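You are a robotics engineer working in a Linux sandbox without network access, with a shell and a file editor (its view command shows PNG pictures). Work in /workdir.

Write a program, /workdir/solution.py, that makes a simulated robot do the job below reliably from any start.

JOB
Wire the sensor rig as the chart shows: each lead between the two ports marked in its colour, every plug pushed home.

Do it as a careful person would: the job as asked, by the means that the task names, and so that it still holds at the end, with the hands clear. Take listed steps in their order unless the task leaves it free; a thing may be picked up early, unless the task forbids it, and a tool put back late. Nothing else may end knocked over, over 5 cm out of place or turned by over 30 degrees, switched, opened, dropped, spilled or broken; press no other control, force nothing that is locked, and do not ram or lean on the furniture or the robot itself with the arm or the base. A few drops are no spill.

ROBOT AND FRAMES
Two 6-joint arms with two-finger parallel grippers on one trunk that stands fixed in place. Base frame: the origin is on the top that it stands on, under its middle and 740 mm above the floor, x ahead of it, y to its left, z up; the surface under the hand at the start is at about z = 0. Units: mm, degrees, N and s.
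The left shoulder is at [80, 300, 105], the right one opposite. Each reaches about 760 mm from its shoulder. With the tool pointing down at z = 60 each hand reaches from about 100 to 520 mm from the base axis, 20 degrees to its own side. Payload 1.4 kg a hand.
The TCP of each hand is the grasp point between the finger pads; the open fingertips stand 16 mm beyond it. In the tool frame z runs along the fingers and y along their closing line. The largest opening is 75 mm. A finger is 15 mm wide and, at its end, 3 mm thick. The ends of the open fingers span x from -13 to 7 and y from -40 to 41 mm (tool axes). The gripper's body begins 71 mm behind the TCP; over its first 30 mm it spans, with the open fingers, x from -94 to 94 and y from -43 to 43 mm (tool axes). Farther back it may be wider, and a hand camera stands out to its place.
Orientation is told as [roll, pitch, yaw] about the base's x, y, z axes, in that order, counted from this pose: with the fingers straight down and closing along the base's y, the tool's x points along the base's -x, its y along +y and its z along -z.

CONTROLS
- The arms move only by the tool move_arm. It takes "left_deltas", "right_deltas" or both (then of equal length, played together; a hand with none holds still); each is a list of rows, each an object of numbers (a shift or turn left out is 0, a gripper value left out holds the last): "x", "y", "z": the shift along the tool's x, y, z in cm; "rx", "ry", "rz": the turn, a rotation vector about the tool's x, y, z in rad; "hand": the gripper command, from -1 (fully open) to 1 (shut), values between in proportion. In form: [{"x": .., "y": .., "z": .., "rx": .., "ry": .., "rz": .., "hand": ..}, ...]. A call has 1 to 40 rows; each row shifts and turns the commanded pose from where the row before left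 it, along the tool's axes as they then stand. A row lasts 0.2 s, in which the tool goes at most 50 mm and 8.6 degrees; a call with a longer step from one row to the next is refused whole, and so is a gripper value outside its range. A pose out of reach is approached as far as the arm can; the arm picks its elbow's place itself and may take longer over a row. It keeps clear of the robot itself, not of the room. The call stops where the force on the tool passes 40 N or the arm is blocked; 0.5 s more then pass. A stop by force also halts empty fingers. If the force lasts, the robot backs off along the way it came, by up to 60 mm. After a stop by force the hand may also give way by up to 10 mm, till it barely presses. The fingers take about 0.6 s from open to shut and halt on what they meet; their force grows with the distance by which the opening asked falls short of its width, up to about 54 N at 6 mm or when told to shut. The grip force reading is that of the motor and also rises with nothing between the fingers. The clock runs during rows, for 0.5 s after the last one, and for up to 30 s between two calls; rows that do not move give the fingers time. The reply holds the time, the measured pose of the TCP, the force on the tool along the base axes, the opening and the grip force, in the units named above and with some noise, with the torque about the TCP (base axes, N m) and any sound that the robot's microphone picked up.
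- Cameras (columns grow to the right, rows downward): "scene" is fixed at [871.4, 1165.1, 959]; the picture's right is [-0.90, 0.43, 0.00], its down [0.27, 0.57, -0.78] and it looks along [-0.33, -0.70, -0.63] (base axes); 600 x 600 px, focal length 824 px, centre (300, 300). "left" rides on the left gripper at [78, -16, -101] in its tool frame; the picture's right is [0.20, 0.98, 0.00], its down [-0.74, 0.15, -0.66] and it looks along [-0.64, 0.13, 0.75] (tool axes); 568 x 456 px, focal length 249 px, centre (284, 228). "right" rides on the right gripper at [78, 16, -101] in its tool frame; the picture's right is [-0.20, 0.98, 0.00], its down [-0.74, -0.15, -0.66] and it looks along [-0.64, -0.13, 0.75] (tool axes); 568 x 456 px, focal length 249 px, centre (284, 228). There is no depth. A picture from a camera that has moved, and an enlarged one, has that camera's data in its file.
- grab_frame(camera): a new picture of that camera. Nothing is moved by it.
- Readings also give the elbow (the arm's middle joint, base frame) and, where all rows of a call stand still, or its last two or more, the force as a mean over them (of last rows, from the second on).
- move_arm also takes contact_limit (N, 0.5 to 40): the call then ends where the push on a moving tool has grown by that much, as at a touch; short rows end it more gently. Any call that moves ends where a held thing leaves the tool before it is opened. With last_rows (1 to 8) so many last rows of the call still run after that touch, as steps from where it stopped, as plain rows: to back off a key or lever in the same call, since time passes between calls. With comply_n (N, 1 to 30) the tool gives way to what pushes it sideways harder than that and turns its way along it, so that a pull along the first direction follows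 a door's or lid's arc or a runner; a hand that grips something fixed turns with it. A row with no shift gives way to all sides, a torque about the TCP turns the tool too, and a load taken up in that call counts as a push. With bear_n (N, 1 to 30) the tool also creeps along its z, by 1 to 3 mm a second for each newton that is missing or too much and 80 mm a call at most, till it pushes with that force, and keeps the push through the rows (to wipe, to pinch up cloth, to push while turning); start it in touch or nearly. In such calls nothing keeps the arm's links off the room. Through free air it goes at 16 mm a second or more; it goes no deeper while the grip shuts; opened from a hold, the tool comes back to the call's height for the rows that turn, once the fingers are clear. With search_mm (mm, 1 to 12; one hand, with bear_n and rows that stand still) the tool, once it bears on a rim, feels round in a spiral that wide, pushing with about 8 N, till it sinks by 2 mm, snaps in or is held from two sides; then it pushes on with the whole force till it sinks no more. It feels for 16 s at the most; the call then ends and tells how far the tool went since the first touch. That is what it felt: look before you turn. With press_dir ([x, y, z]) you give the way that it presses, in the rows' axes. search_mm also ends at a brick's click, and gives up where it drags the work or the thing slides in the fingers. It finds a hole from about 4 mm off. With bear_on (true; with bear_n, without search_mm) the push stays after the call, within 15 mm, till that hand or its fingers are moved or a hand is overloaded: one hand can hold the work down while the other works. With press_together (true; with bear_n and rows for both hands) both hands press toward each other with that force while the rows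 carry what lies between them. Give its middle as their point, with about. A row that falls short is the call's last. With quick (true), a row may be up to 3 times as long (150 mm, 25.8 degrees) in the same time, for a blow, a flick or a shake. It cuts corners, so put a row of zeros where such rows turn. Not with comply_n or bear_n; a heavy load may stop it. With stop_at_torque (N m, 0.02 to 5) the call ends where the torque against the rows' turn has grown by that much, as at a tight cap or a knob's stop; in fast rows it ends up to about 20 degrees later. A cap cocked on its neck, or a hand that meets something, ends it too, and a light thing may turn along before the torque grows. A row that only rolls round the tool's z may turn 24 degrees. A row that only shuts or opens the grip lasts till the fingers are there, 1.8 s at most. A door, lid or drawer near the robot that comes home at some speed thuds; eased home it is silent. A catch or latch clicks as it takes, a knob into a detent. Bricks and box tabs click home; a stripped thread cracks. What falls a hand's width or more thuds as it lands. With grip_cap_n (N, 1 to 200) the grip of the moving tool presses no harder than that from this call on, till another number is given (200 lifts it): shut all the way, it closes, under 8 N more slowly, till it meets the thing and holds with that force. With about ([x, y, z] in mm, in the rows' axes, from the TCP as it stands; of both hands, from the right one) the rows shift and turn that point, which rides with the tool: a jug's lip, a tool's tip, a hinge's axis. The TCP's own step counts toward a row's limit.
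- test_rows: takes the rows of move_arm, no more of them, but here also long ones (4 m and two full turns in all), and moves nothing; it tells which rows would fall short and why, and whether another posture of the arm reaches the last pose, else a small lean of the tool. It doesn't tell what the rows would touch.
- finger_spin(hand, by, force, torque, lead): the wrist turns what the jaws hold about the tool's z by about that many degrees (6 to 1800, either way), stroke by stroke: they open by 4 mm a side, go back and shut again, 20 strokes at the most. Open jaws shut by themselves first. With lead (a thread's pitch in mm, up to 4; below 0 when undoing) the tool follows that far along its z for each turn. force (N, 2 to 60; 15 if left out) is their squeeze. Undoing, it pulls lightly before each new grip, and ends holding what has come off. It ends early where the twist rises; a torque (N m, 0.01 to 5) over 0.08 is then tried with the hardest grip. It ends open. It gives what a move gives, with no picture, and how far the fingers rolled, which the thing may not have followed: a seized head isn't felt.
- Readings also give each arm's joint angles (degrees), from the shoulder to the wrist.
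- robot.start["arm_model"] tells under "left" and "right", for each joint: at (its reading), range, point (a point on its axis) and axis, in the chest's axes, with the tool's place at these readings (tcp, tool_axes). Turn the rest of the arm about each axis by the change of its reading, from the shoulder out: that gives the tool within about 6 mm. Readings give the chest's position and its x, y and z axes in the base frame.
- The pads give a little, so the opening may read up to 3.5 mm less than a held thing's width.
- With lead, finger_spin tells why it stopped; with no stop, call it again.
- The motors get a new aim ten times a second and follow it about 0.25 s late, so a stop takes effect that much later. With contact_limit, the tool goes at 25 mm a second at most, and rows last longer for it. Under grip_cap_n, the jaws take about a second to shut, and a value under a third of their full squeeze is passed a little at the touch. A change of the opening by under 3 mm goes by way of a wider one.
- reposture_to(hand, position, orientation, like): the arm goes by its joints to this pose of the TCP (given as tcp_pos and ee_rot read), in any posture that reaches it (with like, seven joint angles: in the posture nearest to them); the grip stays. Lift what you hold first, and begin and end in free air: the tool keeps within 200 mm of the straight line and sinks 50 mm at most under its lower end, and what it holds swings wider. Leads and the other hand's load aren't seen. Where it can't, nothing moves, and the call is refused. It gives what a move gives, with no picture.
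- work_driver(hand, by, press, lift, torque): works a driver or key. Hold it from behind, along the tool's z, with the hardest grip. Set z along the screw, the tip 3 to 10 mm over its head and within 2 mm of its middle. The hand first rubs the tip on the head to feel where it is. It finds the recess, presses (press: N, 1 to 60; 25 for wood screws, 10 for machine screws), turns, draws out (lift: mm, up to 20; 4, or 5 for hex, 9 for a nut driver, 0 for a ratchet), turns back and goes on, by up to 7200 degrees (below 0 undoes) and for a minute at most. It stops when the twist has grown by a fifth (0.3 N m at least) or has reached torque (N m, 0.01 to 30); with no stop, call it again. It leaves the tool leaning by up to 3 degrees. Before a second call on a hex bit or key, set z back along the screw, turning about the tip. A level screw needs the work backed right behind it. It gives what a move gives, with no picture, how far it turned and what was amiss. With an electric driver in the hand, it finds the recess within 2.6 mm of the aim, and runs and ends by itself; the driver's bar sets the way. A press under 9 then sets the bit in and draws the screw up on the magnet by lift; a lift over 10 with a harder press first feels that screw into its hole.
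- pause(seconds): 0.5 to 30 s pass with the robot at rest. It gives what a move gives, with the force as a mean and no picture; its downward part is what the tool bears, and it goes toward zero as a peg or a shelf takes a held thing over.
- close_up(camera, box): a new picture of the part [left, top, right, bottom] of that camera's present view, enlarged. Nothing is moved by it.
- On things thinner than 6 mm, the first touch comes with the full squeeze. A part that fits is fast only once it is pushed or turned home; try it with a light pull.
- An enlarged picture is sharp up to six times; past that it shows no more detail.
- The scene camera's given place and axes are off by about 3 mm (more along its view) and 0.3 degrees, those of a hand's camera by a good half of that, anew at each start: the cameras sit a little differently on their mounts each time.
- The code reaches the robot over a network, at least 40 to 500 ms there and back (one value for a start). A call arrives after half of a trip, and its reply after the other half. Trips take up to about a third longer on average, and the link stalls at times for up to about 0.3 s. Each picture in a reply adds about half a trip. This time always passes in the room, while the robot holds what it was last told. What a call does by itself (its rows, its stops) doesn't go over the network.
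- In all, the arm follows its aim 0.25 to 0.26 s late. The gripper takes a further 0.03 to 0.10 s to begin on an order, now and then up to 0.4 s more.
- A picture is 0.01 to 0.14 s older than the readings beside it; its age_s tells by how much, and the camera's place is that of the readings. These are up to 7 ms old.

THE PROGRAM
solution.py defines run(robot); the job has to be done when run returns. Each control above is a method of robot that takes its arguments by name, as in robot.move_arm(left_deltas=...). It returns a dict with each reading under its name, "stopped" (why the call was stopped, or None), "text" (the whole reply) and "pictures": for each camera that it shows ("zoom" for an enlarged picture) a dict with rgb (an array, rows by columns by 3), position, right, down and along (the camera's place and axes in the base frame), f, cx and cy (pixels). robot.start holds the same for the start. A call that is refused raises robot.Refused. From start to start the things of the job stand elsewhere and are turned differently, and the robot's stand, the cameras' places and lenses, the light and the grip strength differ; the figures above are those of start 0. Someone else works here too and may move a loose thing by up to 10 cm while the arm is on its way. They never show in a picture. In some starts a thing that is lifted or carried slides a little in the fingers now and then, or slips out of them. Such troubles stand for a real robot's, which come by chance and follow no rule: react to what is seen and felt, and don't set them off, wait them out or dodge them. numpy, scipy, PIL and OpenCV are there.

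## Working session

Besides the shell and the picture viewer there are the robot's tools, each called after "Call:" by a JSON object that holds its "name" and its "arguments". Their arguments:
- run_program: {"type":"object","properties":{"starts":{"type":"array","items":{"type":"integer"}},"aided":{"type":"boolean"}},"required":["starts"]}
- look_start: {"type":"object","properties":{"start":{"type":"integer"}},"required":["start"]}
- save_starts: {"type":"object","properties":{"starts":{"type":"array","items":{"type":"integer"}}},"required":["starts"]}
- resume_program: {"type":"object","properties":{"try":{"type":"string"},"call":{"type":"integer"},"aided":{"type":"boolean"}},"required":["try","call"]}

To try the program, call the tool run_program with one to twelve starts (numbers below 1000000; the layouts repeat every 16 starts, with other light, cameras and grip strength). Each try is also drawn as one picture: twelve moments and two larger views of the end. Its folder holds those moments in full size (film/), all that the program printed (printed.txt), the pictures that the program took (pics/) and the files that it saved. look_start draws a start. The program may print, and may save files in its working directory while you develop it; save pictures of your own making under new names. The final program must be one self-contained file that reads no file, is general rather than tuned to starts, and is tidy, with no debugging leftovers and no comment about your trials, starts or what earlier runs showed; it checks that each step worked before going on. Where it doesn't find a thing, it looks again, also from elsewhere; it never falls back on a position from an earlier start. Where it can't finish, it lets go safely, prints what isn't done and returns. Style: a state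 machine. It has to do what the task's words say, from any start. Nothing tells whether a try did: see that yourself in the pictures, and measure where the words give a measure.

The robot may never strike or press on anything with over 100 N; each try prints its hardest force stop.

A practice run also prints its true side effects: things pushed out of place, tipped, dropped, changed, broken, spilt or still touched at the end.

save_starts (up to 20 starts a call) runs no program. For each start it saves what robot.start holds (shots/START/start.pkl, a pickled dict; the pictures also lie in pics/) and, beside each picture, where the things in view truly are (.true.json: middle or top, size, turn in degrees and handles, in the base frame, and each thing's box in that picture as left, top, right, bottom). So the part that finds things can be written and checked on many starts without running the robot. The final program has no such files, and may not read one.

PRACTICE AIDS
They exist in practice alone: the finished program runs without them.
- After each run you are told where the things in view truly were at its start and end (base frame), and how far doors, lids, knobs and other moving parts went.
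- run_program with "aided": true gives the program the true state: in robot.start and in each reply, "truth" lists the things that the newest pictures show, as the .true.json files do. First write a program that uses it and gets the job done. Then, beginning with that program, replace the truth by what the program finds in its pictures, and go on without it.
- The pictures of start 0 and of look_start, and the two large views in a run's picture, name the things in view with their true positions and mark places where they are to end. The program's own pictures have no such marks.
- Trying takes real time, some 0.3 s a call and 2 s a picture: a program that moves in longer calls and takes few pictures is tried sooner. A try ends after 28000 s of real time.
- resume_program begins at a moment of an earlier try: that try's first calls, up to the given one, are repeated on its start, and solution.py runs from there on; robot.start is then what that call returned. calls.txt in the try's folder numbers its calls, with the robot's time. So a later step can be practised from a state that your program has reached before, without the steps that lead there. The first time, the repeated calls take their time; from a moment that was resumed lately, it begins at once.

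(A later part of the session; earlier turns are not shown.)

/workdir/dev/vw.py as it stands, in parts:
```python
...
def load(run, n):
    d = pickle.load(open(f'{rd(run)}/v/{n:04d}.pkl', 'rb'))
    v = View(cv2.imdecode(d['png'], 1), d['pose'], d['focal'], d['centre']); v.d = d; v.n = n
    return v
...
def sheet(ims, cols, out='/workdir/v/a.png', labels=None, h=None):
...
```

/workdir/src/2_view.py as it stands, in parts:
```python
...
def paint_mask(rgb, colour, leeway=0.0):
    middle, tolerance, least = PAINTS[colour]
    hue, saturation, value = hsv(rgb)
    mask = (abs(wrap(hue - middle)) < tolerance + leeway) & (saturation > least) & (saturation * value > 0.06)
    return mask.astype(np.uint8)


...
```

```bash
cd /workdir && cat src/6_job.py
```

```text
# -------------------------------------------------------------------- the job

CARRY_HEIGHT = 150.0
FIRM, LIGHT = 60.0, 1.0
UPRIGHT = (-8.0, 32.0)
# Places to look at, in turn, for a plug that the scene camera doesn't show.
SEARCH_PLACES = np.array([(-260, -90, 0), (-270, 60, 0), (250, -90, 0), (260, 60, 0), (-90, -170, 0),
                          (60, -150, 0), (-70, 20, 0), (80, 20, 0), (-420, -20, 0), (400, 20, 0),
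                          (-260, -240, 0)], float)
# Views of the rig for the calibration: (x of the aim, slew, tilt).
CALIBRATION_VIEWS = [(90, -60, -25), (100, -15, 5), (60, 55, -10), (-70, 70, -25), (-110, 20, 0), (-60, -45, -10)]
# Where to try the plug next, along and across the camera's side, after it met the rim.
RETRY_STEPS = [(0, 0), (0, 0), (2, 0), (-2, 0), (0, 1.8), (0, -1.8), (4, 0), (-4, 0)]


class Job:
    """The state machine: each state is a method that returns the next state."""

    def __init__(self, robot):
        self.robot, self.sounds = robot, []
        self.arm = Arm(robot, "left", self.sounds)
        self.eyes = Eyes(robot, self.arm)
        self.room = Room(self.arm)
        self.wiring = {}
        self.colour = self.port = self.plug = self.held = self.hint = None
        self.setbacks, self.refused = {}, {}

    def run(self):
        state = self.prepare
        while state is not None:
            state = state()

    # helpers

    @property
    def kind(self):
        return PORT_KINDS[self.port]

    @property
    def tether(self):
        """Where the lead's other end is plugged in, if it is."""
        ports = [port for port in self.wiring[self.colour] if port in self.room.standing]
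        return PORTS[ports[0]] if ports else None

    def heard(self, sound):
        return any(sound in words for words in self.sounds)

    def open_ports(self):
        return [(colour, port) for colour, ports in self.wiring.items()
                for port in ports if port not in self.room.standing]

    def setback(self, state):
        """Go on with `state`, unless this lead has used up its tries for now."""
        self.setbacks[self.colour] = self.setbacks.get(self.colour, 0) + 1
        return state if self.setbacks[self.colour] % 12 else self.put_aside

    def visit(self, target, **wishes):
        pose = self.room.viewpoint(np.asarray(target, float), **wishes)
        if pose is not None:
            self.arm.travel(pose, min(CARRY_HEIGHT, pose[2, 3]), rest=1)
        return pose is not None

    def paint(self, view):
        """Where the lead's paint shows; a half where the chart or the rig could mislead."""
        mask = paint_mask(view.rgb, self.colour).astype(np.float32)
        sheet = corners(np.array([[*-CHART_HALF - 6, 0], [*CHART_HALF + 6, 1]]))
        others = [apply(self.room.chart, sheet)]
        if self.colour == "red":
            others.append(corners(AMPLIFIER + [[-3], [3]]))
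        for port, colour in self.room.standing.items():
            if colour == self.colour:
                others.append(PORTS[port] + corners(np.array([(-11, -11, -2), (11, 11, BODY + SLEEVE)])))
        for points in others:
            mask[hull_mask(view, points) > 0] *= 0.5
        return mask

    def holding(self):
        kind = self.kind
        return kind.thickness - 3.5 < self.arm.opening < kind.width + 3.0

    def see_held(self, angles, also=None):
        """Measure how the plug sits in the hand; returns the view, or None if the plug isn't seen."""
        tool = self.arm.tool()
        aim = apply(tool @ self.held, [self.kind.tip / 2 if also is not None else -3.0, 0, 0])
        view = self.eyes.look_at(self.arm.side, aim, 34 + self.kind.tip / 2 * (also is not None))
        mask = paint_mask(view.rgb, self.colour)
        fit = fit_held_plug(view, mask, self.kind, self.arm.tool(), self.arm.opening, self.held, angles)
        if fit.quality < 0.35 and len(angles) < 5:
            fit = fit_held_plug(view, mask, self.kind, self.arm.tool(), self.arm.opening, self.held,
                                (0, 15, -15, 30, -30, 50, -50))
        if fit.quality < 0.3:
            return None
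        self.held = fit.pose
        return view

    # states: getting to know the place

    def prepare(self):
        """Fold the right arm up over its foot, and open the working hand."""
        foot = np.array(self.robot.start["arm_model"]["right"]["point"][0]) * [1, 1, 0]
        facing = max(azimuth(np.array(self.robot.start["right_tcp_pos"]) - foot), 10.0)
        try:
            self.robot.reposture_to(hand="right", position=(foot + 220 * heading(facing) + 330 * UP).tolist(),
                                    orientation=[0.0, -60.0, float(facing)])
        except self.robot.Refused:
            print("The right arm stays where it is.")
        return self.find_rig

    def find_rig(self):
        arm = self.arm
        for (out, tilt), facing in product(((220, -10), (190, -6), (300, -18)), (-35.0, -55.0, -10.0, 25.0)):
            arm.travel(frame(tool_axes(facing + 180, tilt), arm.foot() + out * heading(facing) + 180 * UP),
                       CARRY_HEIGHT, rest=1, opening=FULL_OPENING)
            view = self.eyes.look(arm.side)
            for rig in rig_guesses(view):
                rough = view.moved(invert(rig) @ view.pose)
                pixels = find_ports(rough, 22.0)
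                if len(pixels) >= 4:
                    pixels = find_ports(refit_camera(rough, pixels), 6.0)
                if len(pixels) >= 7:
                    arm.anchor(invert(rig))
                    arm.learn(view, pixels)
                    return self.calibrate
        print("Not done: the rig was not found.")
        return None

    def calibrate(self):
        """Look at the ports from several postures, to learn where the hand truly is."""
        for x, slew, tilt in CALIBRATION_VIEWS:
            if self.visit((x, 0, TOP), distance=190, slew=slew, tilt=tilt):
                view = self.eyes.look(self.arm.side)
                pixels = find_ports(view, 16.0)
                if len(pixels) >= 4:
                    pixels = find_ports(refit_camera(view, pixels), 3.0)
                if len(pixels) >= 5:
                    self.arm.learn(view, pixels)
        if len(self.arm.sightings) < 30:
            print("Not done: the rig's ports were not seen well enough.")
            return None
        return self.study_chart

    def study_chart(self):
        self.visit(SEARCH_PLACES[-1])
        view = self.eyes.look_at("scene", np.zeros(3), 190)
        pixels = find_ports(view, 20.0)
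        if len(pixels) >= 5:
            self.eyes.scene_pose = refit_camera(view, pixels, 6.0).pose
        for slew in (None, -30, 0, -60, 30, -15):
            middle = (chart_pose(CHART_GUESS) if self.room.chart is None else self.room.chart)[:3, 3]
            if slew is None or self.visit(middle, distance=380, slew=slew, tilt=-65):
                view = self.eyes.look_at("scene" if slew is None else self.arm.side, middle, 330)
                sheet = find_chart(view)
                if sheet is not None:
                    self.room.chart, self.wiring = sheet, read_chart(view, sheet) or {}
                if self.wiring:
                    return self.choose
        print("Not done: the chart could not be read.")
        return None

    # states: one plug

    def choose(self):
        """Take up the next open port: a lead's second end first, then lead by lead."""
        todo = [(colour, port) for colour, port in self.open_ports() if self.setbacks.get(colour, 0) < 36]
        if not todo:
            return self.finish
        self.colour, self.port = min(todo, key=lambda entry: (
            self.setbacks.get(entry[0], 0) // 12,
            not any(port in self.room.standing for port in self.wiring[entry[0]]),
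            ORDER.index(entry[0])))
        self.refused = {"grasp": [], "wall": [], "place": []}
        return self.search

    def loose_plugs(self, camera, view):
        """Each loose plug of the lead's colour that the view shows, measured in an enlarged view."""
        spots = thick_spots(view, (self.paint(view) > 0.75).astype(np.uint8), self.kind)
        spots = [spot for spot in spots if box_distance(spot, PLATE) < 380 and spot[1] < 330]
        if self.hint is not None:
            spots.sort(key=lambda spot: np.linalg.norm(spot - self.hint) > 60)
        for spot in spots[:4]:
            close = self.eyes.look_at(camera, spot, 50)
            fit = fit_loose_plug(close, self.paint(close), self.kind, spot)
            if fit.quality > 0.5:
                yield fit.pose

    def views_for_search(self):
        hint = self.hint if self.hint is not None else self.tether
        if self.hint is not None and self.visit(self.hint):
            yield self.arm.side, self.eyes.look(self.arm.side)
        yield "scene", self.eyes.look_at("scene", np.array([0.0, -40.0, 0.0]), 370)
        hint = PORTS[self.wiring[self.colour]].mean(0) if hint is None else hint
        for place in sorted(SEARCH_PLACES, key=lambda place: np.linalg.norm(place - hint)):
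            if self.visit(place):
                yield self.arm.side, self.eyes.look(self.arm.side)

    def search(self):
        for camera, view in self.views_for_search():
            best = None
            for plug in self.loose_plugs(camera, view):
                grasp = self.room.grasp(plug, self.kind, self.refused["grasp"])
                if grasp is not None and (best is None or grasp.cost < best[0]):
                    best = grasp.cost, plug
                if best is not None and (grasp is not None and grasp.usable or self.tether is not None):
                    break
            if best is not None:
                self.plug, self.hint = best[1], None
                if self.tether is None:
                    self.port = min(self.wiring[self.colour],
                                    key=lambda port: np.linalg.norm(PORTS[port] - self.plug[:3, 3]))
                return self.pick
        return self.put_aside

    def pick(self):
        arm, kind = self.arm, self.kind
        grasp = self.room.grasp(self.plug, kind, self.refused["grasp"])
        self.hint = self.plug[:3, 3]
        for attempt in range(3):
            if attempt:
                arrived = arm.travel(grasp.above, grasp.above[2, 3] + 25, rest=1, opening=grasp.opening)
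            else:
                arrived = arm.travel(grasp.above, CARRY_HEIGHT, rest=1, opening=grasp.opening)
            if not arrived:
                self.refused["grasp"].append(grasp.pose)
                return self.setback(self.search)
            arm.settle(2.0, 2)
            view = self.eyes.look_at(arm.side, self.plug[:3, 3], 48)
            fit = fit_loose_plug(view, self.paint(view), kind, self.plug[:3, 3])
            previous, grasp = grasp, fit.quality > 0.45 and self.room.grasp(fit.pose, kind, self.refused["grasp"])
            if not grasp:
                return self.setback(self.search)
            self.plug = fit.pose
            distance, angle = separation(previous.pose, grasp.pose)
            if distance < 25 and angle < 25:
                break
        path = arm.straight(arm.goal, between(grasp.above, grasp.pose, [0.5])[0])
        arm.follow(path + arm.straight(path[-1], grasp.pose, 8.0), rest=1, opening=grasp.opening)
        self.held = invert(arm.tool()) @ self.plug
        arm.grip(0.0, FIRM)
        if self.holding():
            arm.line(shifted(grasp.above, 15 * UP), 25.0, rest=1)
        self.held = self.squared(self.held)
        if not self.holding() or self.see_held((0,)) is None:
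            self.refused["grasp"].append(grasp.pose)
            arm.grip(grasp.opening)
            arm.line(grasp.above)
            return self.setback(self.search)
        self.hint = None
        return self.turn if UPRIGHT[0] < plug_angle(self.held) < 97 else self.lay_down

    def squared(self, held):
        """The plug's pose once the pads have lined it up between them."""
        across = self.kind is USB and self.arm.opening < (USB.width + USB.thickness) / 2 - 1
        return frame(euler("YX", plug_angle(held) - 90, 90 * across), held[:3, 3] * [1, 0, 1])

    def lay_down(self):
        """Lay the plug where it can be taken with the camera's side toward its tip."""
        arm = self.arm
        pose = self.room.lay_down(self.held, self.kind, self.tether, self.refused["place"])
        if pose is not None:
            self.hint = (pose @ self.held)[:3, 3]
            self.refused["place"].append(self.hint)
            low = np.linalg.norm(self.hint - arm.tool()[:3, 3]) < 250
            arm.travel(shifted(pose, 15 * UP), 70.0 if low else CARRY_HEIGHT)
            arm.line(pose, 8.0)
        arm.grip(self.kind.width + 14)
        arm.line(shifted(arm.tool(arm.goal), 60 * UP))
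        self.held = None
        return self.setback(self.search)

    def turn(self):
        """Push the plug's tip against a wall in a light grip, so that it swings upright."""
        arm = self.arm
        plan = self.room.turning(self.held, self.kind, self.tether, self.refused["wall"])
        if plan is None:
            return self.lay_down
        self.refused["wall"].append(plan.site)
        start = shifted(plan.poses[0], -8 * plan.push)
        arm.travel(start, 110.0)
        arm.settle(2.0, 2)
        if not self.holding():
            return self.lost
        arm.grip(0.0, LIGHT)
        path = list(arm.joints(plan.poses))
        force = 1.6
        leans = [arm.leaning(q, force * plan.push, plan.point) for q in path]
        arm.follow([path[0]] + path, 5.0, rest=1, lean=np.array([0 * leans[0]] + leans))
        for _ in range(3):
            behind = (plan.poses[-1] - arm.tool())[:3] @ np.r_[PINCH, 1] @ plan.push
            if behind < 3.0:
                break
            force += 0.4 + 0.17 * behind
            arm.follow([path[-1]], 5.0, rest=1, lean=arm.leaning(path[-1], force * plan.push, plan.point))
        arm.line(shifted(plan.poses[-1], -14 * plan.push), 12.0)
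        arm.grip(0.0, FIRM)
        arm.line(shifted(plan.poses[-1], 45 * UP - 25 * plan.push), rest=1)
        self.held = placed(euler("Y", 15 - plug_angle(self.held)), PINCH, PINCH) @ self.held
        if not self.holding() or self.see_held((0, 18, -15)) is None:
            return self.lost
        if UPRIGHT[0] < plug_angle(self.held) < UPRIGHT[1]:
            return self.insert
        return self.setback(self.turn if 0 < plug_angle(self.held) < 97 else self.lay_down)

    def lost(self):
        """The plug has left the grip, or sits in it so that it can't be made out."""
        if self.arm.opening > 2.0:
            return self.lay_down
        self.hint, self.held = self.arm.tool()[:3, 3] * [1, 1, 0], None
        self.arm.grip(30.0, FIRM)
        return self.setback(self.search)

    def insert(self):
        arm, kind, port = self.arm, self.kind, self.port
        tip, error, facing = tip_of(kind), np.zeros(3), None

        def tip_height():
            return apply(arm.tool() @ self.held, tip)[2] - TOP

        for attempt, step in enumerate(RETRY_STEPS):
            poses = self.room.seatings(self.held, kind, port)
            if not poses:
                return self.setback(self.lay_down)
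            home = poses[0]
            hover = shifted(home, (kind.tip + 9) * UP)
            if attempt == 0:
                arm.travel(hover, CARRY_HEIGHT, rest=1)
            else:
                arm.line(hover, rest=1)
            arm.settle(1.5, 2)
            view = self.see_held((0,), also=PORTS[port]) if self.holding() else None
            if view is None:
                return self.lost
            if not UPRIGHT[0] - 5 < plug_angle(self.held) < UPRIGHT[1] + 8:
                return self.setback(self.turn if 0 < plug_angle(self.held) < 97 else self.lay_down)
            seen = port_sightings(view, port, 4.0)
            offset = seen[0][0] - PORTS[port] if seen and seen[0][1] > 0.6 else np.zeros(3)
            home = min(self.room.seatings(self.held, kind, port) or [home], key=lambda T: separation(T, home)[1])
            ahead = heading(azimuth(home[:3, 0]))
            home = shifted(home, offset + error + step[0] * ahead + step[1] * np.cross(UP, ahead))
            point = apply(self.held, tip)
            for height in (6.0, 3.5):
                arm.line(shifted(home, (kind.tip + height) * UP), 8.0)
                arm.settle(0.7, 2)
            arm.line(shifted(home, (kind.tip - 5) * UP), 4.0, rest=1)
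            touch = tip_height()
            self.sounds.clear()
            if self.push_home(home, point, tip_height):
                return self.release
            arm.line(shifted(home, (kind.tip + 9) * UP), 12.0)
            if attempt == 0 and abs(touch) < 5:
                sight = unit(PORTS[port] - view.pose[:3, 3])
                error = sight * touch / sight[2] * [1, 1, 0] - touch * UP * -1
        return self.setback(self.lay_down)

    def push_home(self, home, point, tip_height):
        """Press the plug in, harder while it is inside the port but hasn't snapped."""
        arm, kind = self.arm, self.kind
        for force in (6.0, 14.0, 20.0, 27.0):
            depth = np.clip(4 - tip_height(), 5, kind.tip)
            q = arm.joints(shifted(home, (kind.tip - depth) * UP))
            arm.follow([q], 8.0, rest=2, lean=arm.leaning(q, -force * UP, point))
            if self.heard("snap"):
                break
            if force > 10 and tip_height() > -1.5 - 0.17 * force:
                break
        q = arm.joints(shifted(home, max(kind.tip + tip_height(), 0) * UP))
        arm.follow([q], 20.0)
        return self.heard("snap") and not self.heard("pop")

    def release(self):
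        arm = self.arm
        arm.grip(arm.opening + 14)
        arm.line(shifted(arm.tool(arm.goal), 70 * UP), 30.0)
        self.room.standing[self.port] = self.colour
        self.held = self.hint = None
        return self.choose

    def put_aside(self):
        """Leave this lead for now, with the hand empty."""
        self.setbacks[self.colour] = (self.setbacks.get(self.colour, 0) + 11) // 12 * 12 or 12
        if self.held is not None:
            self.lay_down()
        self.hint = None
        return self.choose

    def finish(self):
        self.visit(SEARCH_PLACES[-1])
        for colour, port in self.open_ports():
            print(f"Not done: the {colour} plug is not home in port {port + 1}.")
        return None


ORDER = ["blue", "yellow", "red", "green", "purple", "orange"]


def run(robot):
    Job(robot).run()
```

```bash
cd /workdir && cat src/2_view.py && cat dev/dbg.py
```

```text
# ------------------------------------------------------------------- pictures

class View:
    """A picture and the pose of its camera."""

    def __init__(self, rgb, pose, focal, centre):
        self.rgb, self.pose, self.focal, self.centre = rgb, pose, focal, np.asarray(centre, float)
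        self.size = np.array(rgb.shape[1::-1])

    @cached_property
    def shades(self):
        return self.rgb.astype(np.float32)

    def moved(self, pose):
        return View(self.rgb, pose, self.focal, self.centre)

    def local(self, points):
        return (np.asarray(points, float) - self.pose[:3, 3]) @ self.pose[:3, :3]

    def project(self, points):
        p = self.local(points)
        return self.centre + self.focal * p[..., :2] / np.maximum(p[..., 2:], 1.0)

    def scale(self, points):
        """Pixels to the millimetre at these points."""
        return self.focal / np.maximum(self.local(points)[..., 2], 1.0)

    def shows(self, points, margin=0.0):
        u = self.project(points)
        inside = np.all((u >= margin) & (u <= self.size - 1 - margin), -1)
        return inside & (self.local(points)[..., 2] > 1.0)

    def rays(self, pixels):
        u = (np.asarray(pixels, float) - self.centre) / self.focal
        return np.concatenate([u, np.ones_like(u[..., :1])], -1) @ self.pose[:3, :3].T

    def on_level(self, pixels, height):
        rays, origin = self.rays(pixels), self.pose[:3, 3]
        return origin + rays * ((height - origin[2]) / np.minimum(rays[..., 2:], -1e-3))

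    def flat(self, plane, half, step, image=None):
        """The picture as it lies on the x-y plane of the pose `plane`, and the grid there."""
        xs, ys = (np.arange(-h, h + step / 2, step) for h in half)
        grid = apply(plane, np.stack([*np.meshgrid(xs, ys), np.zeros((len(ys), len(xs)))], -1))
        image = self.rgb if image is None else image
        blur = 0.4 * step * self.scale(plane[:3, 3])
        if 0.6 < blur < 10:
            image = cv2.GaussianBlur(image, (0, 0), blur)
        return cv2.remap(image, self.project(grid).astype(np.float32), None, cv2.INTER_LINEAR), grid


def camera_pose(picture):
    axes = np.array([picture["right"], picture["down"], picture["along"]], float).T
    return frame(Rotation.from_matrix(axes).as_matrix(), picture["position"])


def hsv(rgb):
    return cv2.split(cv2.cvtColor(rgb.astype(np.float32) / 255, cv2.COLOR_RGB2HSV))


def white_balance(rgb):
    """Gains that take a camera's colour cast off the wooden table."""
    hue, saturation, value = hsv(rgb)
    wood = (abs(hue - 36) < 14) & (abs(saturation - 0.47) < 0.2) & (abs(value - 0.62) < 0.33)
    if wood.mean() < 0.03:
        return np.ones(3)
    gains = WOOD / np.median(rgb[wood] / rgb[wood][:, :1], 0)
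    return gains / gains.max()


def paint_mask(rgb, colour, leeway=0.0):
    middle, tolerance, least = PAINTS[colour]
    hue, saturation, value = hsv(rgb)
    mask = (abs(wrap(hue - middle)) < tolerance + leeway) & (saturation > least) & (saturation * value > 0.06)
    return mask.astype(np.uint8)


def peaks(image, least, apart):
    """Sub-pixel places (column, row) and heights of an image's peaks, highest first."""
    tallest = cv2.dilate(image, np.ones((2 * apart + 1,) * 2, np.uint8))
    rows, cols = np.nonzero(((image >= tallest) & (image > least))[1:-1, 1:-1])
    found = []
    for r, c in sorted(zip(rows + 1, cols + 1), key=lambda at: -image[at]):
        if all(max(abs(c - u[0]), abs(r - u[1])) > apart for u, _ in found):
            shift = [0.5 * (a - b) / min(a + b - 2 * m, -1e-6)
                     for a, m, b in (image[r, c - 1:c + 2], image[r - 1:r + 2, c])]
            found.append((np.array([c, r]) + shift, float(image[r, c])))
    return found


def at_pixels(image, pixels):
    pixels = np.asarray(pixels, np.float32)
    rows = pixels.reshape(len(pixels) if pixels.ndim > 2 else 1, -1, 2)
    values = cv2.remap(np.asarray(image, np.float32), rows, None, cv2.INTER_LINEAR)
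    return values.reshape(pixels.shape[:-1] + image.shape[2:])


# ---------------------------------------------------------- the rig, the chart

def rig_guesses(view):
    """Rough poses of the rig, from its red amplifier and its teal camera beside it."""
    image, grid = view.flat(frame(p=(300, 200, TOP / 2)), (600, 600), 4.0)
    middles = {}
    for colour in ("red", "teal"):
        mask = cv2.morphologyEx(paint_mask(image, colour), cv2.MORPH_CLOSE, np.ones((3, 3)))
        mask = cv2.morphologyEx(mask, cv2.MORPH_OPEN, np.ones((5, 5)))
        _, _, stats, centres = cv2.connectedComponentsWithStats(mask)
        middles[colour] = [at_pixels(grid, c) for c, s in zip(centres[1:], stats[1:])
                           if 2000 < 16 * s[4] < 16000]
    for red, teal in product(middles["red"], middles["teal"]):
        if 75 < np.linalg.norm(teal - red) < 145:
            between_them = (AMPLIFIER.mean(0) + CAMERA_B.mean(0)) / 2
            yield placed(euler("Z", azimuth(teal - red)), between_them, (red + teal) / 2)


def port_pattern(kind, step, blur):
    """What a port looks like from above: a black hole in a thin white rim."""
    half = np.array(kind.rim) / 2
    x, y = np.meshgrid(*(np.arange(-n, n + 1) * step for n in np.round((half + 2.0) / step)))
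    outside = np.maximum(abs(x) - half[0], abs(y) - half[1]) if kind is USB else np.hypot(x, y) - half[0]
    width = np.hypot(0.3, blur)
    rim = 0.2 / width * np.exp(-0.5 * (outside / width) ** 2)
    return (rim + 0.1 * np.tanh(outside / width)).astype(np.float32)


def port_sightings(view, port, reach):
    """Places near where the port should be that look like it, each with its likeness."""
    step, kind = 0.25, PORT_KINDS[port]
    if not view.shows(PORTS[port], -reach * view.scale(PORTS[port])):
        return []
    pattern = port_pattern(kind, step, 0.7 / view.scale(PORTS[port]))
    half = (np.array(pattern.shape[::-1]) - 1) / 2 * step + reach
    image, _ = view.flat(frame(p=PORTS[port]), half, step, view.rgb.min(2))
    likeness = cv2.matchTemplate(image.astype(np.float32), pattern, cv2.TM_CCOEFF_NORMED)
    return [(PORTS[port] + [*(u * step - reach), 0], score) for u, score in peaks(likeness, 0.5, 8)[:3]]


def find_ports(view, reach):
    """The pixels of those ports that agree on one small shift, turn and scale of the rig."""
    seen = [(port, place, score) for port in range(len(PORTS))
            for place, score in port_sightings(view, port, reach)]
    if len(seen) < 3:
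        return {}
    ports, places, scores = (np.array(column) for column in zip(*seen))
    model, found = PORTS[ports, :2] @ [1, 1j], places[:, :2] @ [1, 1j]
    slack, best, best_score = 1.0 + 0.12 * reach, {}, 0.0
    for a, b in product(range(len(seen)), repeat=2):
        if ports[a] >= ports[b]:
            continue
        factor = (found[b] - found[a]) / (model[b] - model[a])
        misses = abs(found[a] + factor * (model - model[a]) - found)
        agreeing = {ports[i]: i for i in np.argsort(scores) if misses[i] < slack}
        score = sum(scores[i] - 0.3 * misses[i] / slack for i in agreeing.values())
        if abs(factor - 1) < 0.15 and len(agreeing) >= 3 and score > best_score:
            best, best_score = agreeing, score
    return {int(port): view.project(places[i]) for port, i in best.items()}


def refit_camera(view, pixels, freedom=20.0):
    """The view with its camera moved so that the ports fall on their pixels."""
    points, seen = PORTS[list(pixels)], np.array(list(pixels.values()))

    def misses(x):
        off = (view.moved(view.pose @ nudge(x)).project(points) - seen) / view.scale(points)[:, None]
        return np.r_[off.ravel() / 0.3, x[:3] / freedom, x[3:] / (0.1 * freedom)]

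    return view.moved(view.pose @ nudge(least_squares(misses, np.zeros(6), loss="soft_l1").x))


def chart_pose(x):
    """The pose of the sheet's middle for its x, y, azimuth and a change of lean and height."""
    x, y, facing, lean, rise = np.moveaxis(np.asarray(x, float), -1, 0)
    height = CHART_HALF[1] * np.sin(np.radians(CHART_LEAN + lean)) + rise
    return frame(euler("ZX", facing, CHART_LEAN + lean), np.stack([x, y, height], -1))


def chart_marks(view):
    """The pixels of round, coloured marks in white rims that stand behind the rig."""
    image, grid = view.flat(chart_pose(CHART_GUESS), CHART_HALF + (230, 60), 1.0)
    whiteness = image.min(2).astype(np.float32)
    ring = heading(np.arange(0, 360, 15))[:, :2]
    marks = []
    for colour in LEAD_COLOURS:
        mask = cv2.morphologyEx(paint_mask(image, colour), cv2.MORPH_CLOSE, np.ones((2, 2)))
        depth = cv2.GaussianBlur(cv2.distanceTransform(mask, cv2.DIST_L2, 5), (0, 0), 1.0)
        for u, radius in peaks(depth, 2.4, 8)[:80]:
            profile = at_pixels(whiteness, u + np.arange(radius, 2.2 * radius + 2, 0.5)[:, None, None] * ring)
            if radius < 9 and np.percentile(profile.max(0), 20) - at_pixels(whiteness, u) > 25:
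                marks.append(view.project(at_pixels(grid, u)))
    return np.array(marks)


def find_chart(view):
    """The pose of the sheet whose drawn ports fall on the marks in the view, or None."""
    marks = chart_marks(view)
    if len(marks) < 7:
        return None

    def offsets(x):
        sheets = chart_pose(x)
        points = CHART_PORTS @ np.swapaxes(sheets[..., :3, :3], -1, -2) + sheets[..., None, :3, 3]
        every = (view.project(points)[..., None, :] - marks) / view.scale(points)[..., None, None]
        nearest = np.argmin(np.sum(every ** 2, -1), -1)
        return np.take_along_axis(every, nearest[..., None, None], -2)[..., 0, :]

    trials = CHART_GUESS + np.array(list(product(range(-210, 211, 10), range(-60, 81, 10), range(-24, 25, 6), [0], [0])))
    scores = np.minimum(np.linalg.norm(offsets(trials), axis=-1), 20).sum(-1)
    fits = [least_squares(lambda x: np.r_[offsets(x).ravel(), x[3:] / 3], trial, loss="arctan", f_scale=5.0, max_nfev=20)
            for trial in trials[np.argsort(scores)[:6]]]
    best = min(fits, key=lambda fit: fit.cost).x
    return chart_pose(best) if np.sum(np.linalg.norm(offsets(best), axis=-1) < 3.0) >= 8 else None


def read_chart(view, sheet):
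    """The two ports that are marked in each colour, or None if the view doesn't show them all."""
    wiring = {}
    for port, place in enumerate(apply(sheet, CHART_PORTS)):
        patch, _ = view.flat(frame(sheet[:3, :3], place), (2, 2), 0.5)
        hue, saturation, value = (part.item() for part in hsv(patch.mean((0, 1), keepdims=True)))
        miss, colour = min((abs(wrap(hue - PAINTS[c][0])) / PAINTS[c][1], c) for c in LEAD_COLOURS)
        if miss > 1.3 or saturation < 0.6 * PAINTS[colour][2] or value < 0.2:
            return None
        wiring.setdefault(colour, []).append(port)
    paired = all(len(ports) == 2 and PORT_KINDS[ports[0]] is PORT_KINDS[ports[1]] for ports in wiring.values())
    return wiring if paired else None

# ======================= development wrapper (never part of the final file)
import pickle, os, time, traceback, json
np.set_printoptions(precision=1, suppress=True, linewidth=200)
CFG = json.load(open('/workdir/dev/cfg.json'))
START = os.path.basename(os.getcwd()).split('start')[-1]
CFG.update(CFG.get('by', {}).get(START, {}))
class Proxy:
    def __init__(s, robot, n=0):
        s._r, s.n, s.t, s.truth, s.Refused = robot, n, 0, None, robot.Refused
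        s.start = robot.start
    def __getattr__(s, name):
        def f(**kw):
            s.n += 1
            r = getattr(s._r, name)(**kw); s.t = r.get('time_s', s.t)
            if r.get('truth'): s.truth = r['truth']
            if r.get('heard'): log('  heard', r['heard'])
            if r.get('stopped'): log('  STOPPED', r['stopped'])
            for k in r:
                if 'out of reach' in k: log('  SHORT', k, r[k])
            return r
        return f
LOG = open('log.txt', 'w'); PX = None; JOB = None; NV = [0]; MOVES = []
def log(*a):
    LOG.write(f'[{PX.n:4d} {PX.t:6.1f}] ' + ' '.join(f'{x:.2f}' if isinstance(x, float) else str(x) for x in a) + '\n'); LOG.flush()
def pp(T): return f'{T[:3,3]} az {azimuth(T[:3,0]):.0f} el {np.degrees(np.arcsin(T[2,0])):.0f} roll {np.degrees(np.arcsin(T[2,1])):.0f}'
def wrapf(owner, name, after):
    f = owner[name] if isinstance(owner, dict) else getattr(owner, name)
    def g(*a, **k):
        t = time.process_time(); r = f(*a, **k); after(r, time.process_time() - t, *a, **k); return r
    if isinstance(owner, dict): owner[name] = g
    else: setattr(owner, name, g)
def save_view(v, dt, eyes, cam, *a):
    v.n = PX.n; os.makedirs('v', exist_ok=True); A = eyes.arm
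    pickle.dump(dict(png=cv2.imencode('.png', v.rgb, [cv2.IMWRITE_PNG_COMPRESSION, 1])[1], pose=v.pose, focal=v.focal, centre=v.centre, cam=cam, tool=A.tool(), q=A.q, opening=A.opening,
                     colour=JOB.colour, port=JOB.port, held=JOB.held, standing=dict(JOB.room.standing), chart=JOB.room.chart, base=A.base()), open(f'v/{PX.n:04d}.pkl', 'wb'))
wrapf(Eyes, 'look', save_view); wrapf(Eyes, 'look_at', save_view)
G = globals()
wrapf(G, 'fit_loose_plug', lambda r, dt, v, m, k, near: log(f'  loose v{v.n} q {r.quality:.2f}', pp(r.pose), f'({dt:.1f}s)'))
wrapf(G, 'fit_held_plug', lambda r, dt, v, m, k, *a: log(f'  held v{v.n} q {r.quality:.2f} phi {plug_angle(r.pose):.1f} c', r.pose[:3, 3], 'tip', apply(r.pose, tip_of(k)), 'o', JOB.arm.opening, f'({dt:.1f}s)'))
wrapf(G, 'thick_spots', lambda r, dt, v, m, k: log(f'  spots v{v.n}', [p[:2].round().astype(int).tolist() for p in r][:8]))
wrapf(G, 'find_ports', lambda r, dt, v, reach: log(f'  ports {len(r)} reach {reach} miss', np.round(max([np.linalg.norm(v.on_level(u, TOP) - PORTS[p]) for p, u in r.items()] or [0]), 1), f'({dt:.1f}s)'))
wrapf(G, 'read_chart', lambda r, dt, v, g: log('  chart', r, pp(g)))
wrapf(G, 'port_sightings', lambda r, dt, v, p, reach: JOB.held is not None and log('  port', [(np.round(a - PORTS[p], 1)[:2].tolist(), round(b, 2)) for a, b in r]))
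wrapf(Arm, 'learn', lambda r, dt, a, v, px: log('  learn', a.errors.round(2).tolist(), f'({dt:.1f}s)'))
wrapf(Room, 'grasp', lambda r, dt, *a: log('  grasp', r and (pp(r.pose), r.opening, round(r.cost), r.usable).__repr__(), f'({dt:.1f}s)'))
wrapf(Room, 'turning', lambda r, dt, *a: log('  turning', r and (WALLS[r.site], pp(r.poses[0])).__repr__(), f'({dt:.1f}s)'))
wrapf(Room, 'lay_down', lambda r, dt, *a: log('  laydown', None if r is None else pp(r), f'({dt:.1f}s)'))
def after_follow(r, dt, A, path, step=ROW_STEP, rest=0, lean=0.0, opening=None):
    T, W = A.tool(), A.tool(path[-1]); MOVES.append((PX.n, np.array(path), A.sag.copy(), np.array(lean), A.q.copy(), r, rest))
    extra = '' if JOB.held is None else f"tip {apply(T @ JOB.held, tip_of(JOB.kind))}"
    log('    move', pp(W), 'err', T[:3, 3] - W[:3, 3], f'{separation(T, W)[1]:.1f}deg', 'LEAN' if np.any(lean) else '', 'o', A.opening, extra)
wrapf(Arm, 'follow', after_follow)
wrapf(Arm, 'grip', lambda r, dt, A, o, cap=None: log('    grip', o, cap, '->', A.opening))
def snapshot(job, name):
    d = lambda o, skip: {k: v for k, v in o.__dict__.items() if k not in skip}
    os.makedirs('st', exist_ok=True)
    pickle.dump(dict(state=name, job=d(job, ('robot', 'arm', 'eyes', 'room', 'sounds')), arm=d(job.arm, ('robot', 'sounds', 'chain')), eyes=d(job.eyes, ('robot', 'arm', 'first')), room=d(job.room, ('arm',))), open(f'st/{PX.n:04d}.pkl', 'wb'))
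def run(robot):
    global PX, JOB
    cv2.setNumThreads(1)
    PX = Proxy(robot); res = None
    if 'arm_model' not in robot.start or CFG.get('resume'):
        res = CFG['resume']; PX.start = pickle.load(open(f'/workdir/{res[0]}/start.pkl', 'rb')); PX.n = res[1]
    pickle.dump(dict(PX.start), open('start.pkl', 'wb'))
    JOB = job = Job(PX); state = job.prepare
    if res:
        S = pickle.load(open(f'/workdir/{res[0]}/st/{res[1]:04d}.pkl', 'rb'))
        for k, o in dict(job=job, arm=job.arm, eyes=job.eyes, room=job.room).items(): o.__dict__.update(S[k])
        state = getattr(job, CFG.get('state') or S['state'])
    if CFG.get('order'): ORDER[:] = CFG['order']
    log(os.getcwd())
    t0 = time.time(); seq = []; n0 = len(job.room.standing); tt = None
    try:
        while state is not None:
            name = state.__name__; snapshot(job, name); tt = PX.t if tt is None or tt == 0 else tt
            log('STATE', name, job.colour, job.port); seq.append(name if name != 'choose' else '|')
            if name == 'choose' and CFG.get('film', True) and job.room.standing:
                v = job.eyes.look_at('scene', np.array([0, -30., 0]), 300); cv2.imwrite(f'film_{PX.n:04d}.jpg', v.rgb[..., ::-1])
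            if name == CFG.get('stop') or len(job.room.standing) - n0 >= CFG.get('plugs', 99) and name == 'choose' and job.open_ports() or PX.t - tt > CFG.get('time', 1e9): break
            state = state()
    except Exception:
        log(traceback.format_exc()); print(traceback.format_exc()[-700:])
    pickle.dump(MOVES, open('moves.pkl', 'wb'))
    print(f'plugs {len(job.room.standing)} setbacks {job.setbacks} sim {PX.t:.0f}s real {time.time() - t0:.0f}s cpu {time.process_time():.0f}s')
```

```bash
cd /workdir && cat dev/vw.py dev/t_h.py dev/lg.sh dev/t_base.py; ls runs; ls runs/019_start0 | head -30; du -sh runs; df -h /workdir | tail -1
```

```text
"""helpers: load the program's source and saved views"""
import glob, pickle, os, sys, cv2, numpy as np
np.set_printoptions(precision=2, suppress=True, linewidth=200)
exec(''.join(open(f).read() for f in sorted(glob.glob('/workdir/src/[0-9]*.py'))))
def rd(run):
    if os.path.isdir(run): return run
    a, b = run.split('_'); return f'/workdir/runs/{int(a):03d}_start{b}'
def load(run, n):
    d = pickle.load(open(f'{rd(run)}/v/{n:04d}.pkl', 'rb'))
    v = View(cv2.imdecode(d['png'], 1), d['pose'], d['focal'], d['centre']); v.d = d; v.n = n
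    return v
def numbers(run): return sorted(int(os.path.basename(f)[:4]) for f in glob.glob(rd(run) + '/v/*.pkl'))
def sheet(ims, cols, out='/workdir/v/a.png', labels=None, h=None):
    if h: ims = [cv2.resize(i, None, fx=h / i.shape[0], fy=h / i.shape[0], interpolation=cv2.INTER_AREA) for i in ims]
    H = max(i.shape[0] for i in ims); W = max(i.shape[1] for i in ims); rows = (len(ims) + cols - 1) // cols
    M = np.zeros((rows * H, cols * W, 3), np.uint8)
    for k, i in enumerate(ims):
        i = np.ascontiguousarray(i if i.ndim == 3 else cv2.cvtColor(i, cv2.COLOR_GRAY2RGB))
        if labels: cv2.putText(i, str(labels[k]), (4, 14), 0, 0.5, (0, 0, 0), 3); cv2.putText(i, str(labels[k]), (4, 14), 0, 0.5, (255, 255, 0), 1)
        M[k // cols * H:k // cols * H + i.shape[0], k % cols * W:k % cols * W + i.shape[1]] = i
    cv2.imwrite(out, M[..., ::-1])
def draw(im, v, pose, kind, col=(255, 255, 255)):
    for part in PARTS[kind]:
        hull = cv2.convexHull((v.project(apply(pose, part)) * 16).astype(np.int32)); cv2.polylines(im, [hull], True, col, 1, cv2.LINE_AA, 4)
    t = v.project(apply(pose, [[15, 0, 0], tip_of(kind)])) * 16; cv2.line(im, tuple(t[0].astype(int)), tuple(t[1].astype(int)), col, 1, cv2.LINE_AA, 4)
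if __name__ == '__main__':
    # vw.py cols height run:n,n,n run:n-m ...
    cols, h = int(sys.argv[1]), int(sys.argv[2]); ims, labels = [], []
    for a in sys.argv[3:]:
        run, ns = a.split(':'); al = numbers(run)
        for part in ns.split(','):
            sel = [n for n in al if int(part.split('-')[0]) <= n <= int(part.split('-')[-1])]
            for n in sel:
                v = load(run, n); im = v.rgb.copy(); ims.append(im); labels.append(f'{run}:{n}')
    sheet(ims, cols, labels=labels, h=h)
from vw import *
import time
ims=[];labs=[]
def sq(phi): return placed(euler('Y',phi-90.),[0,0,0],PINCH)
for run,n,phi,sp in [('19_0',74,80,10),('19_0',81,22,14),('19_0',83,22,14),('19_1',87,-115,10),('19_1',102,76,10),('19_1',109,40,14),('19_1',118,22,14),('19_1',122,22,14),('19_1',136,83,10),('19_1',153,68,10),('19_3',29,90,10),('19_3',37,22,14),('19_3',41,22,14),('19_3',67,90,10),('19_3',78,85,10)]:
    v=load(run,n); kind=PORT_KINDS[v.d['port']]; t=time.time()
    f=fit_held_plug(v,paint_mask(v.rgb,v.d['colour'],10),kind,v.d['tool'],sq(phi),np.array([sp,5,4,1.5]))
    im=v.rgb.copy(); draw(im,v,v.d['tool']@f.pose,kind); ims.append(im); labs.append(f'{run}:{n}')
    print(run,n,round(float(f.quality),2),'phi',round(plug_angle(f.pose),1),f.pose[:3,3],'tip',apply(f.pose,tip_of(kind)),round(time.time()-t,2))
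sheet([i[:,130:440] for i in ims],8,labels=labs,h=380)
#!/bin/bash
# lg.sh run_start from to [pattern to drop]
r=$(printf "/workdir/runs/%03d_start%s" ${1%_*} ${1#*_})
awk -v a=${2:-0} -v b=${3:-99999} '{n=substr($0,2,4)+0} n>=a && n<=b' $r/log.txt | grep -vE "${4:-^XXX}" | sed -E 's/ +/ /g; s/\[ /[/g; s/ \]/]/g' | cut -c1-170
import pickle,time,sys,glob
src=''.join(open(f'/workdir/src/{n}').read() for n in ('1_base.py','2_view.py','4_arm.py')); exec(src)
np.set_printoptions(precision=2, suppress=True, linewidth=160)
class R: pass
for s in range(16):
    r=R(); r.start=pickle.load(open(f'/workdir/shots/{s}/start.pkl','rb'))
    A=Arm(r,'left',[]); E=Eyes(r,A); B=Arm(r,'right',[])
    if s==0:
        print(A.q,r.start['left_joint angles'],B.q,r.start['right_joint angles'])
        q=np.random.uniform(A.chain.low,A.chain.high,(1000,6)); q[:,1]=abs(q[:,1])*.5+10; q[:,2]=np.clip(q[:,2],24,130)
        T=A.chain.forward(q); q2=A.chain.inverse(T); print(np.percentile(abs(q2-q).max(1),[50,90,99]), np.percentile(np.abs(A.chain.forward(q2)-T)[:,:3,3].max(1),[50,90,99]))
        print(A.mount, E.gains)
    t=time.time(); out=[]
    for cam in ('left','scene'):
        V=E.view_of(cam,r.start['pictures'][cam])
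        for G in rig_guesses(V):
            W=V.moved(invert(G)@V.pose); px=find_ports(W,22)
            out.append((cam,G[:2,3].round().tolist(),round(azimuth(G[:3,0])),len(px)))
    print(s,out,round(time.time()-t,1))
002_start10
003_start0
004_start0
005_start0
005_start16
006_start0
007_start0
008_start0
009_start0
010_start0
011_start0
012_start0
013_start0
014_start0
015_start0
016_start0
017_start0
018_start0
018_start1
018_start10
018_start12
018_start2
018_start3
018_start4
018_start5
018_start6
018_start7
018_start8
018_start9
019_start0
019_start1
019_start3
019_start5
calls.txt
film
film.png
film_0095.jpg
log.txt
moves.pkl
pics
printed.txt
solution.py
st
start.pkl
v
942M	runs
/dev/vda        252G  2.4G   79G   3% /
```

View /workdir/start0/pics/000_scene.png

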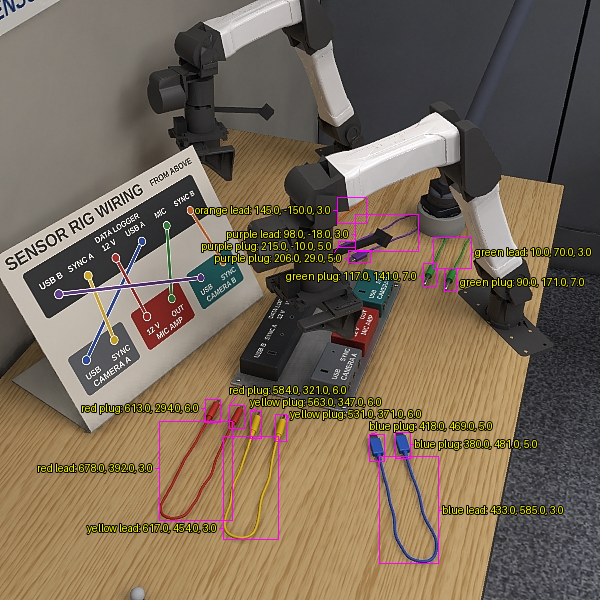

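```bash
cd /workdir/dev && python3 t_h.py
```

```text
19_0 74 1.0 phi 94.8 [ 1.77  0.66 14.55] tip [25.68  0.66 12.54] 0.47
19_0 81 1.0 phi 23.9 [-4.32  0.41 17.26] tip [ 5.41  0.41 39.2 ] 0.42
19_0 83 1.0 phi 18.5 [-2.59  0.2  14.9 ] tip [ 5.02  0.2  37.66] 0.41
19_1 87 1.0 phi -111.3 [-6.33  0.2   8.38] tip [-33.35   0.2   -2.15] 0.35
19_1 102 1.0 phi 73.6 [-0.95  0.75 12.95] tip [26.87  0.75 21.15] 0.38
19_1 109 1.0 phi 54.9 [-0.71  1.   12.74] tip [23.03  1.   29.4 ] 0.33
19_1 118 1.0 phi 25.0 [-3.13  0.98 13.09] tip [ 9.14  0.98 39.37] 0.38
19_1 122 1.0 phi 20.4 [-1.13  0.65 10.04] tip [ 8.96  0.65 37.23] 0.32
19_1 136 1.0 phi 77.8 [-3.3   0.25 10.74] tip [25.04  0.25 16.87] 0.31
19_1 153 1.0 phi 58.3 [-2.3   0.58 16.54] tip [22.38  0.58 31.77] 0.31
19_3 29 1.0 phi 88.4 [-1.37  0.48  9.52] tip [43.62  0.48 10.75] 0.35
19_3 37 1.0 phi 17.2 [-1.01  1.34 12.99] tip [12.27  1.34 55.99] 0.41
19_3 41 1.0 phi 19.1 [-1.58  1.38 13.94] tip [13.13  1.38 56.47] 0.45
19_3 67 0.43 phi 107.3 [-5.41  1.27 12.88] tip [37.54  1.27 -0.54] 0.33
19_3 78 0.43 phi 86.5 [-8.4   1.46 15.26] tip [36.52  1.46 18.03] 0.38
```

View /workdir/v/a.png

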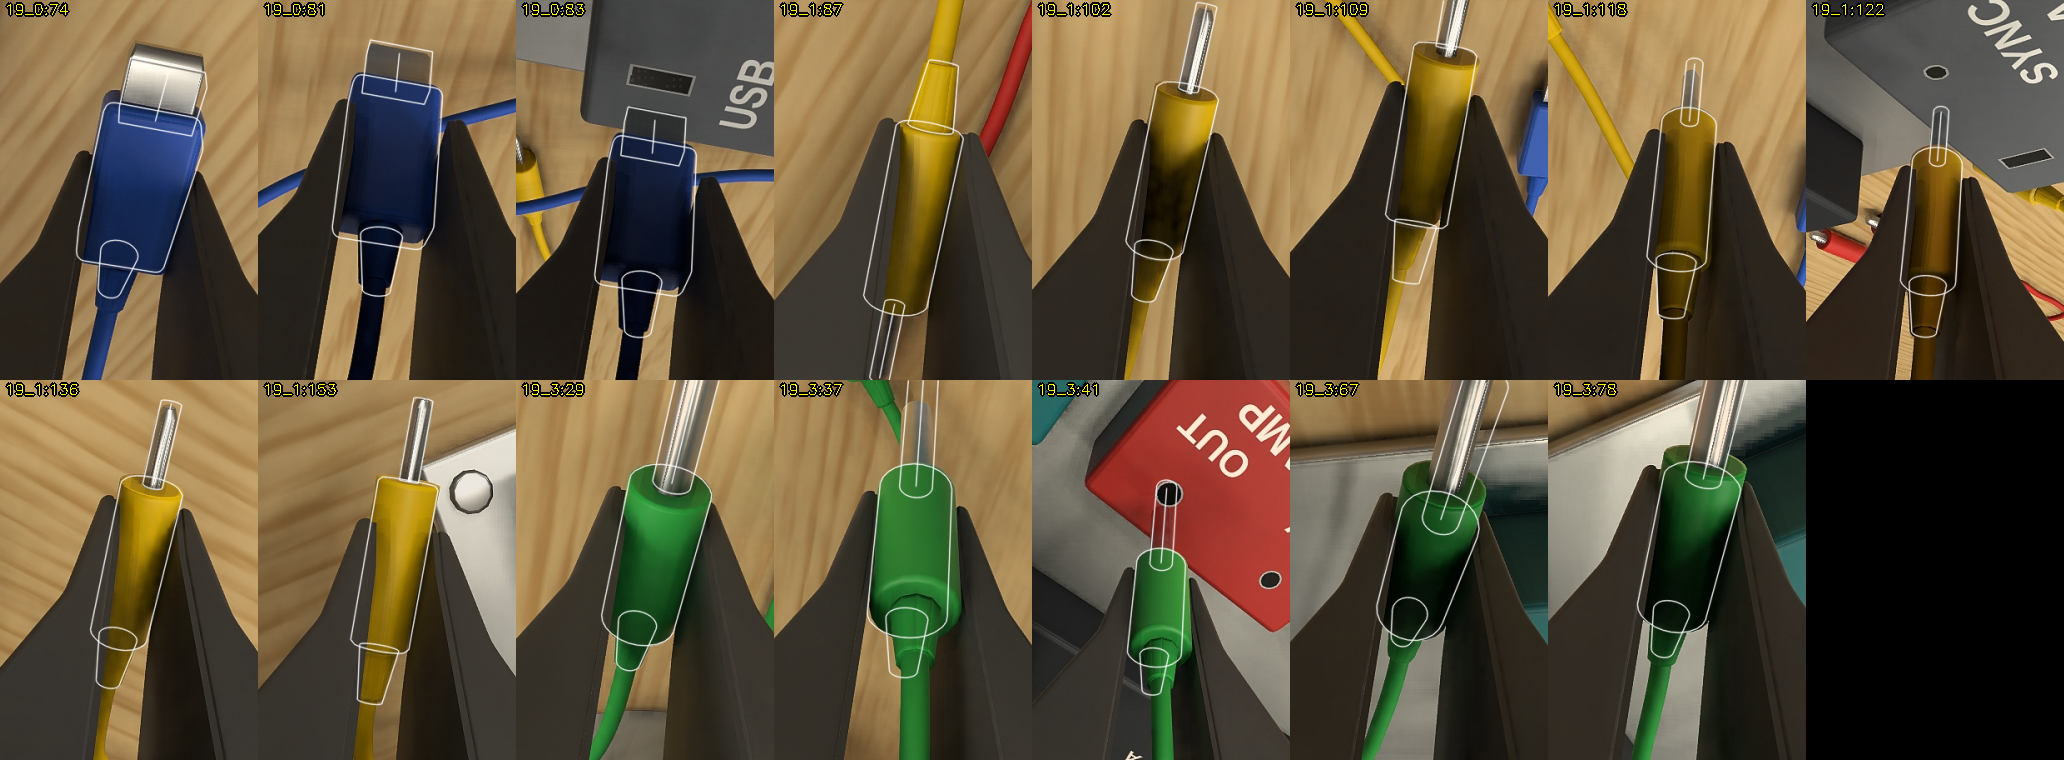

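```bash
cd /workdir/dev && cat > t_k.py <<'EOF'
from vw import *
ims=[];labs=[]
for run,n in [('19_0',74),('19_0',81),('19_0',83),('19_1',102),('19_1',118),('19_1',122),('19_3',37),('19_3',67)]:
    v=load(run,n); m=paint_mask(v.rgb,v.d['colour'],12)
    g=(255*(v.rgb/255.)**0.55).astype(np.uint8)
    ims.append(g); labs.append(f'{run}:{n}')
    ims.append(m*255); labs.append('')
ims=ims[::2]+ims[1::2]; labs=labs[::2]+labs[1::2]
sheet([i[:,150:420] for i in ims],8,labels=labs,h=420)
EOF
python3 t_k.py
```

```text
(no output)
```

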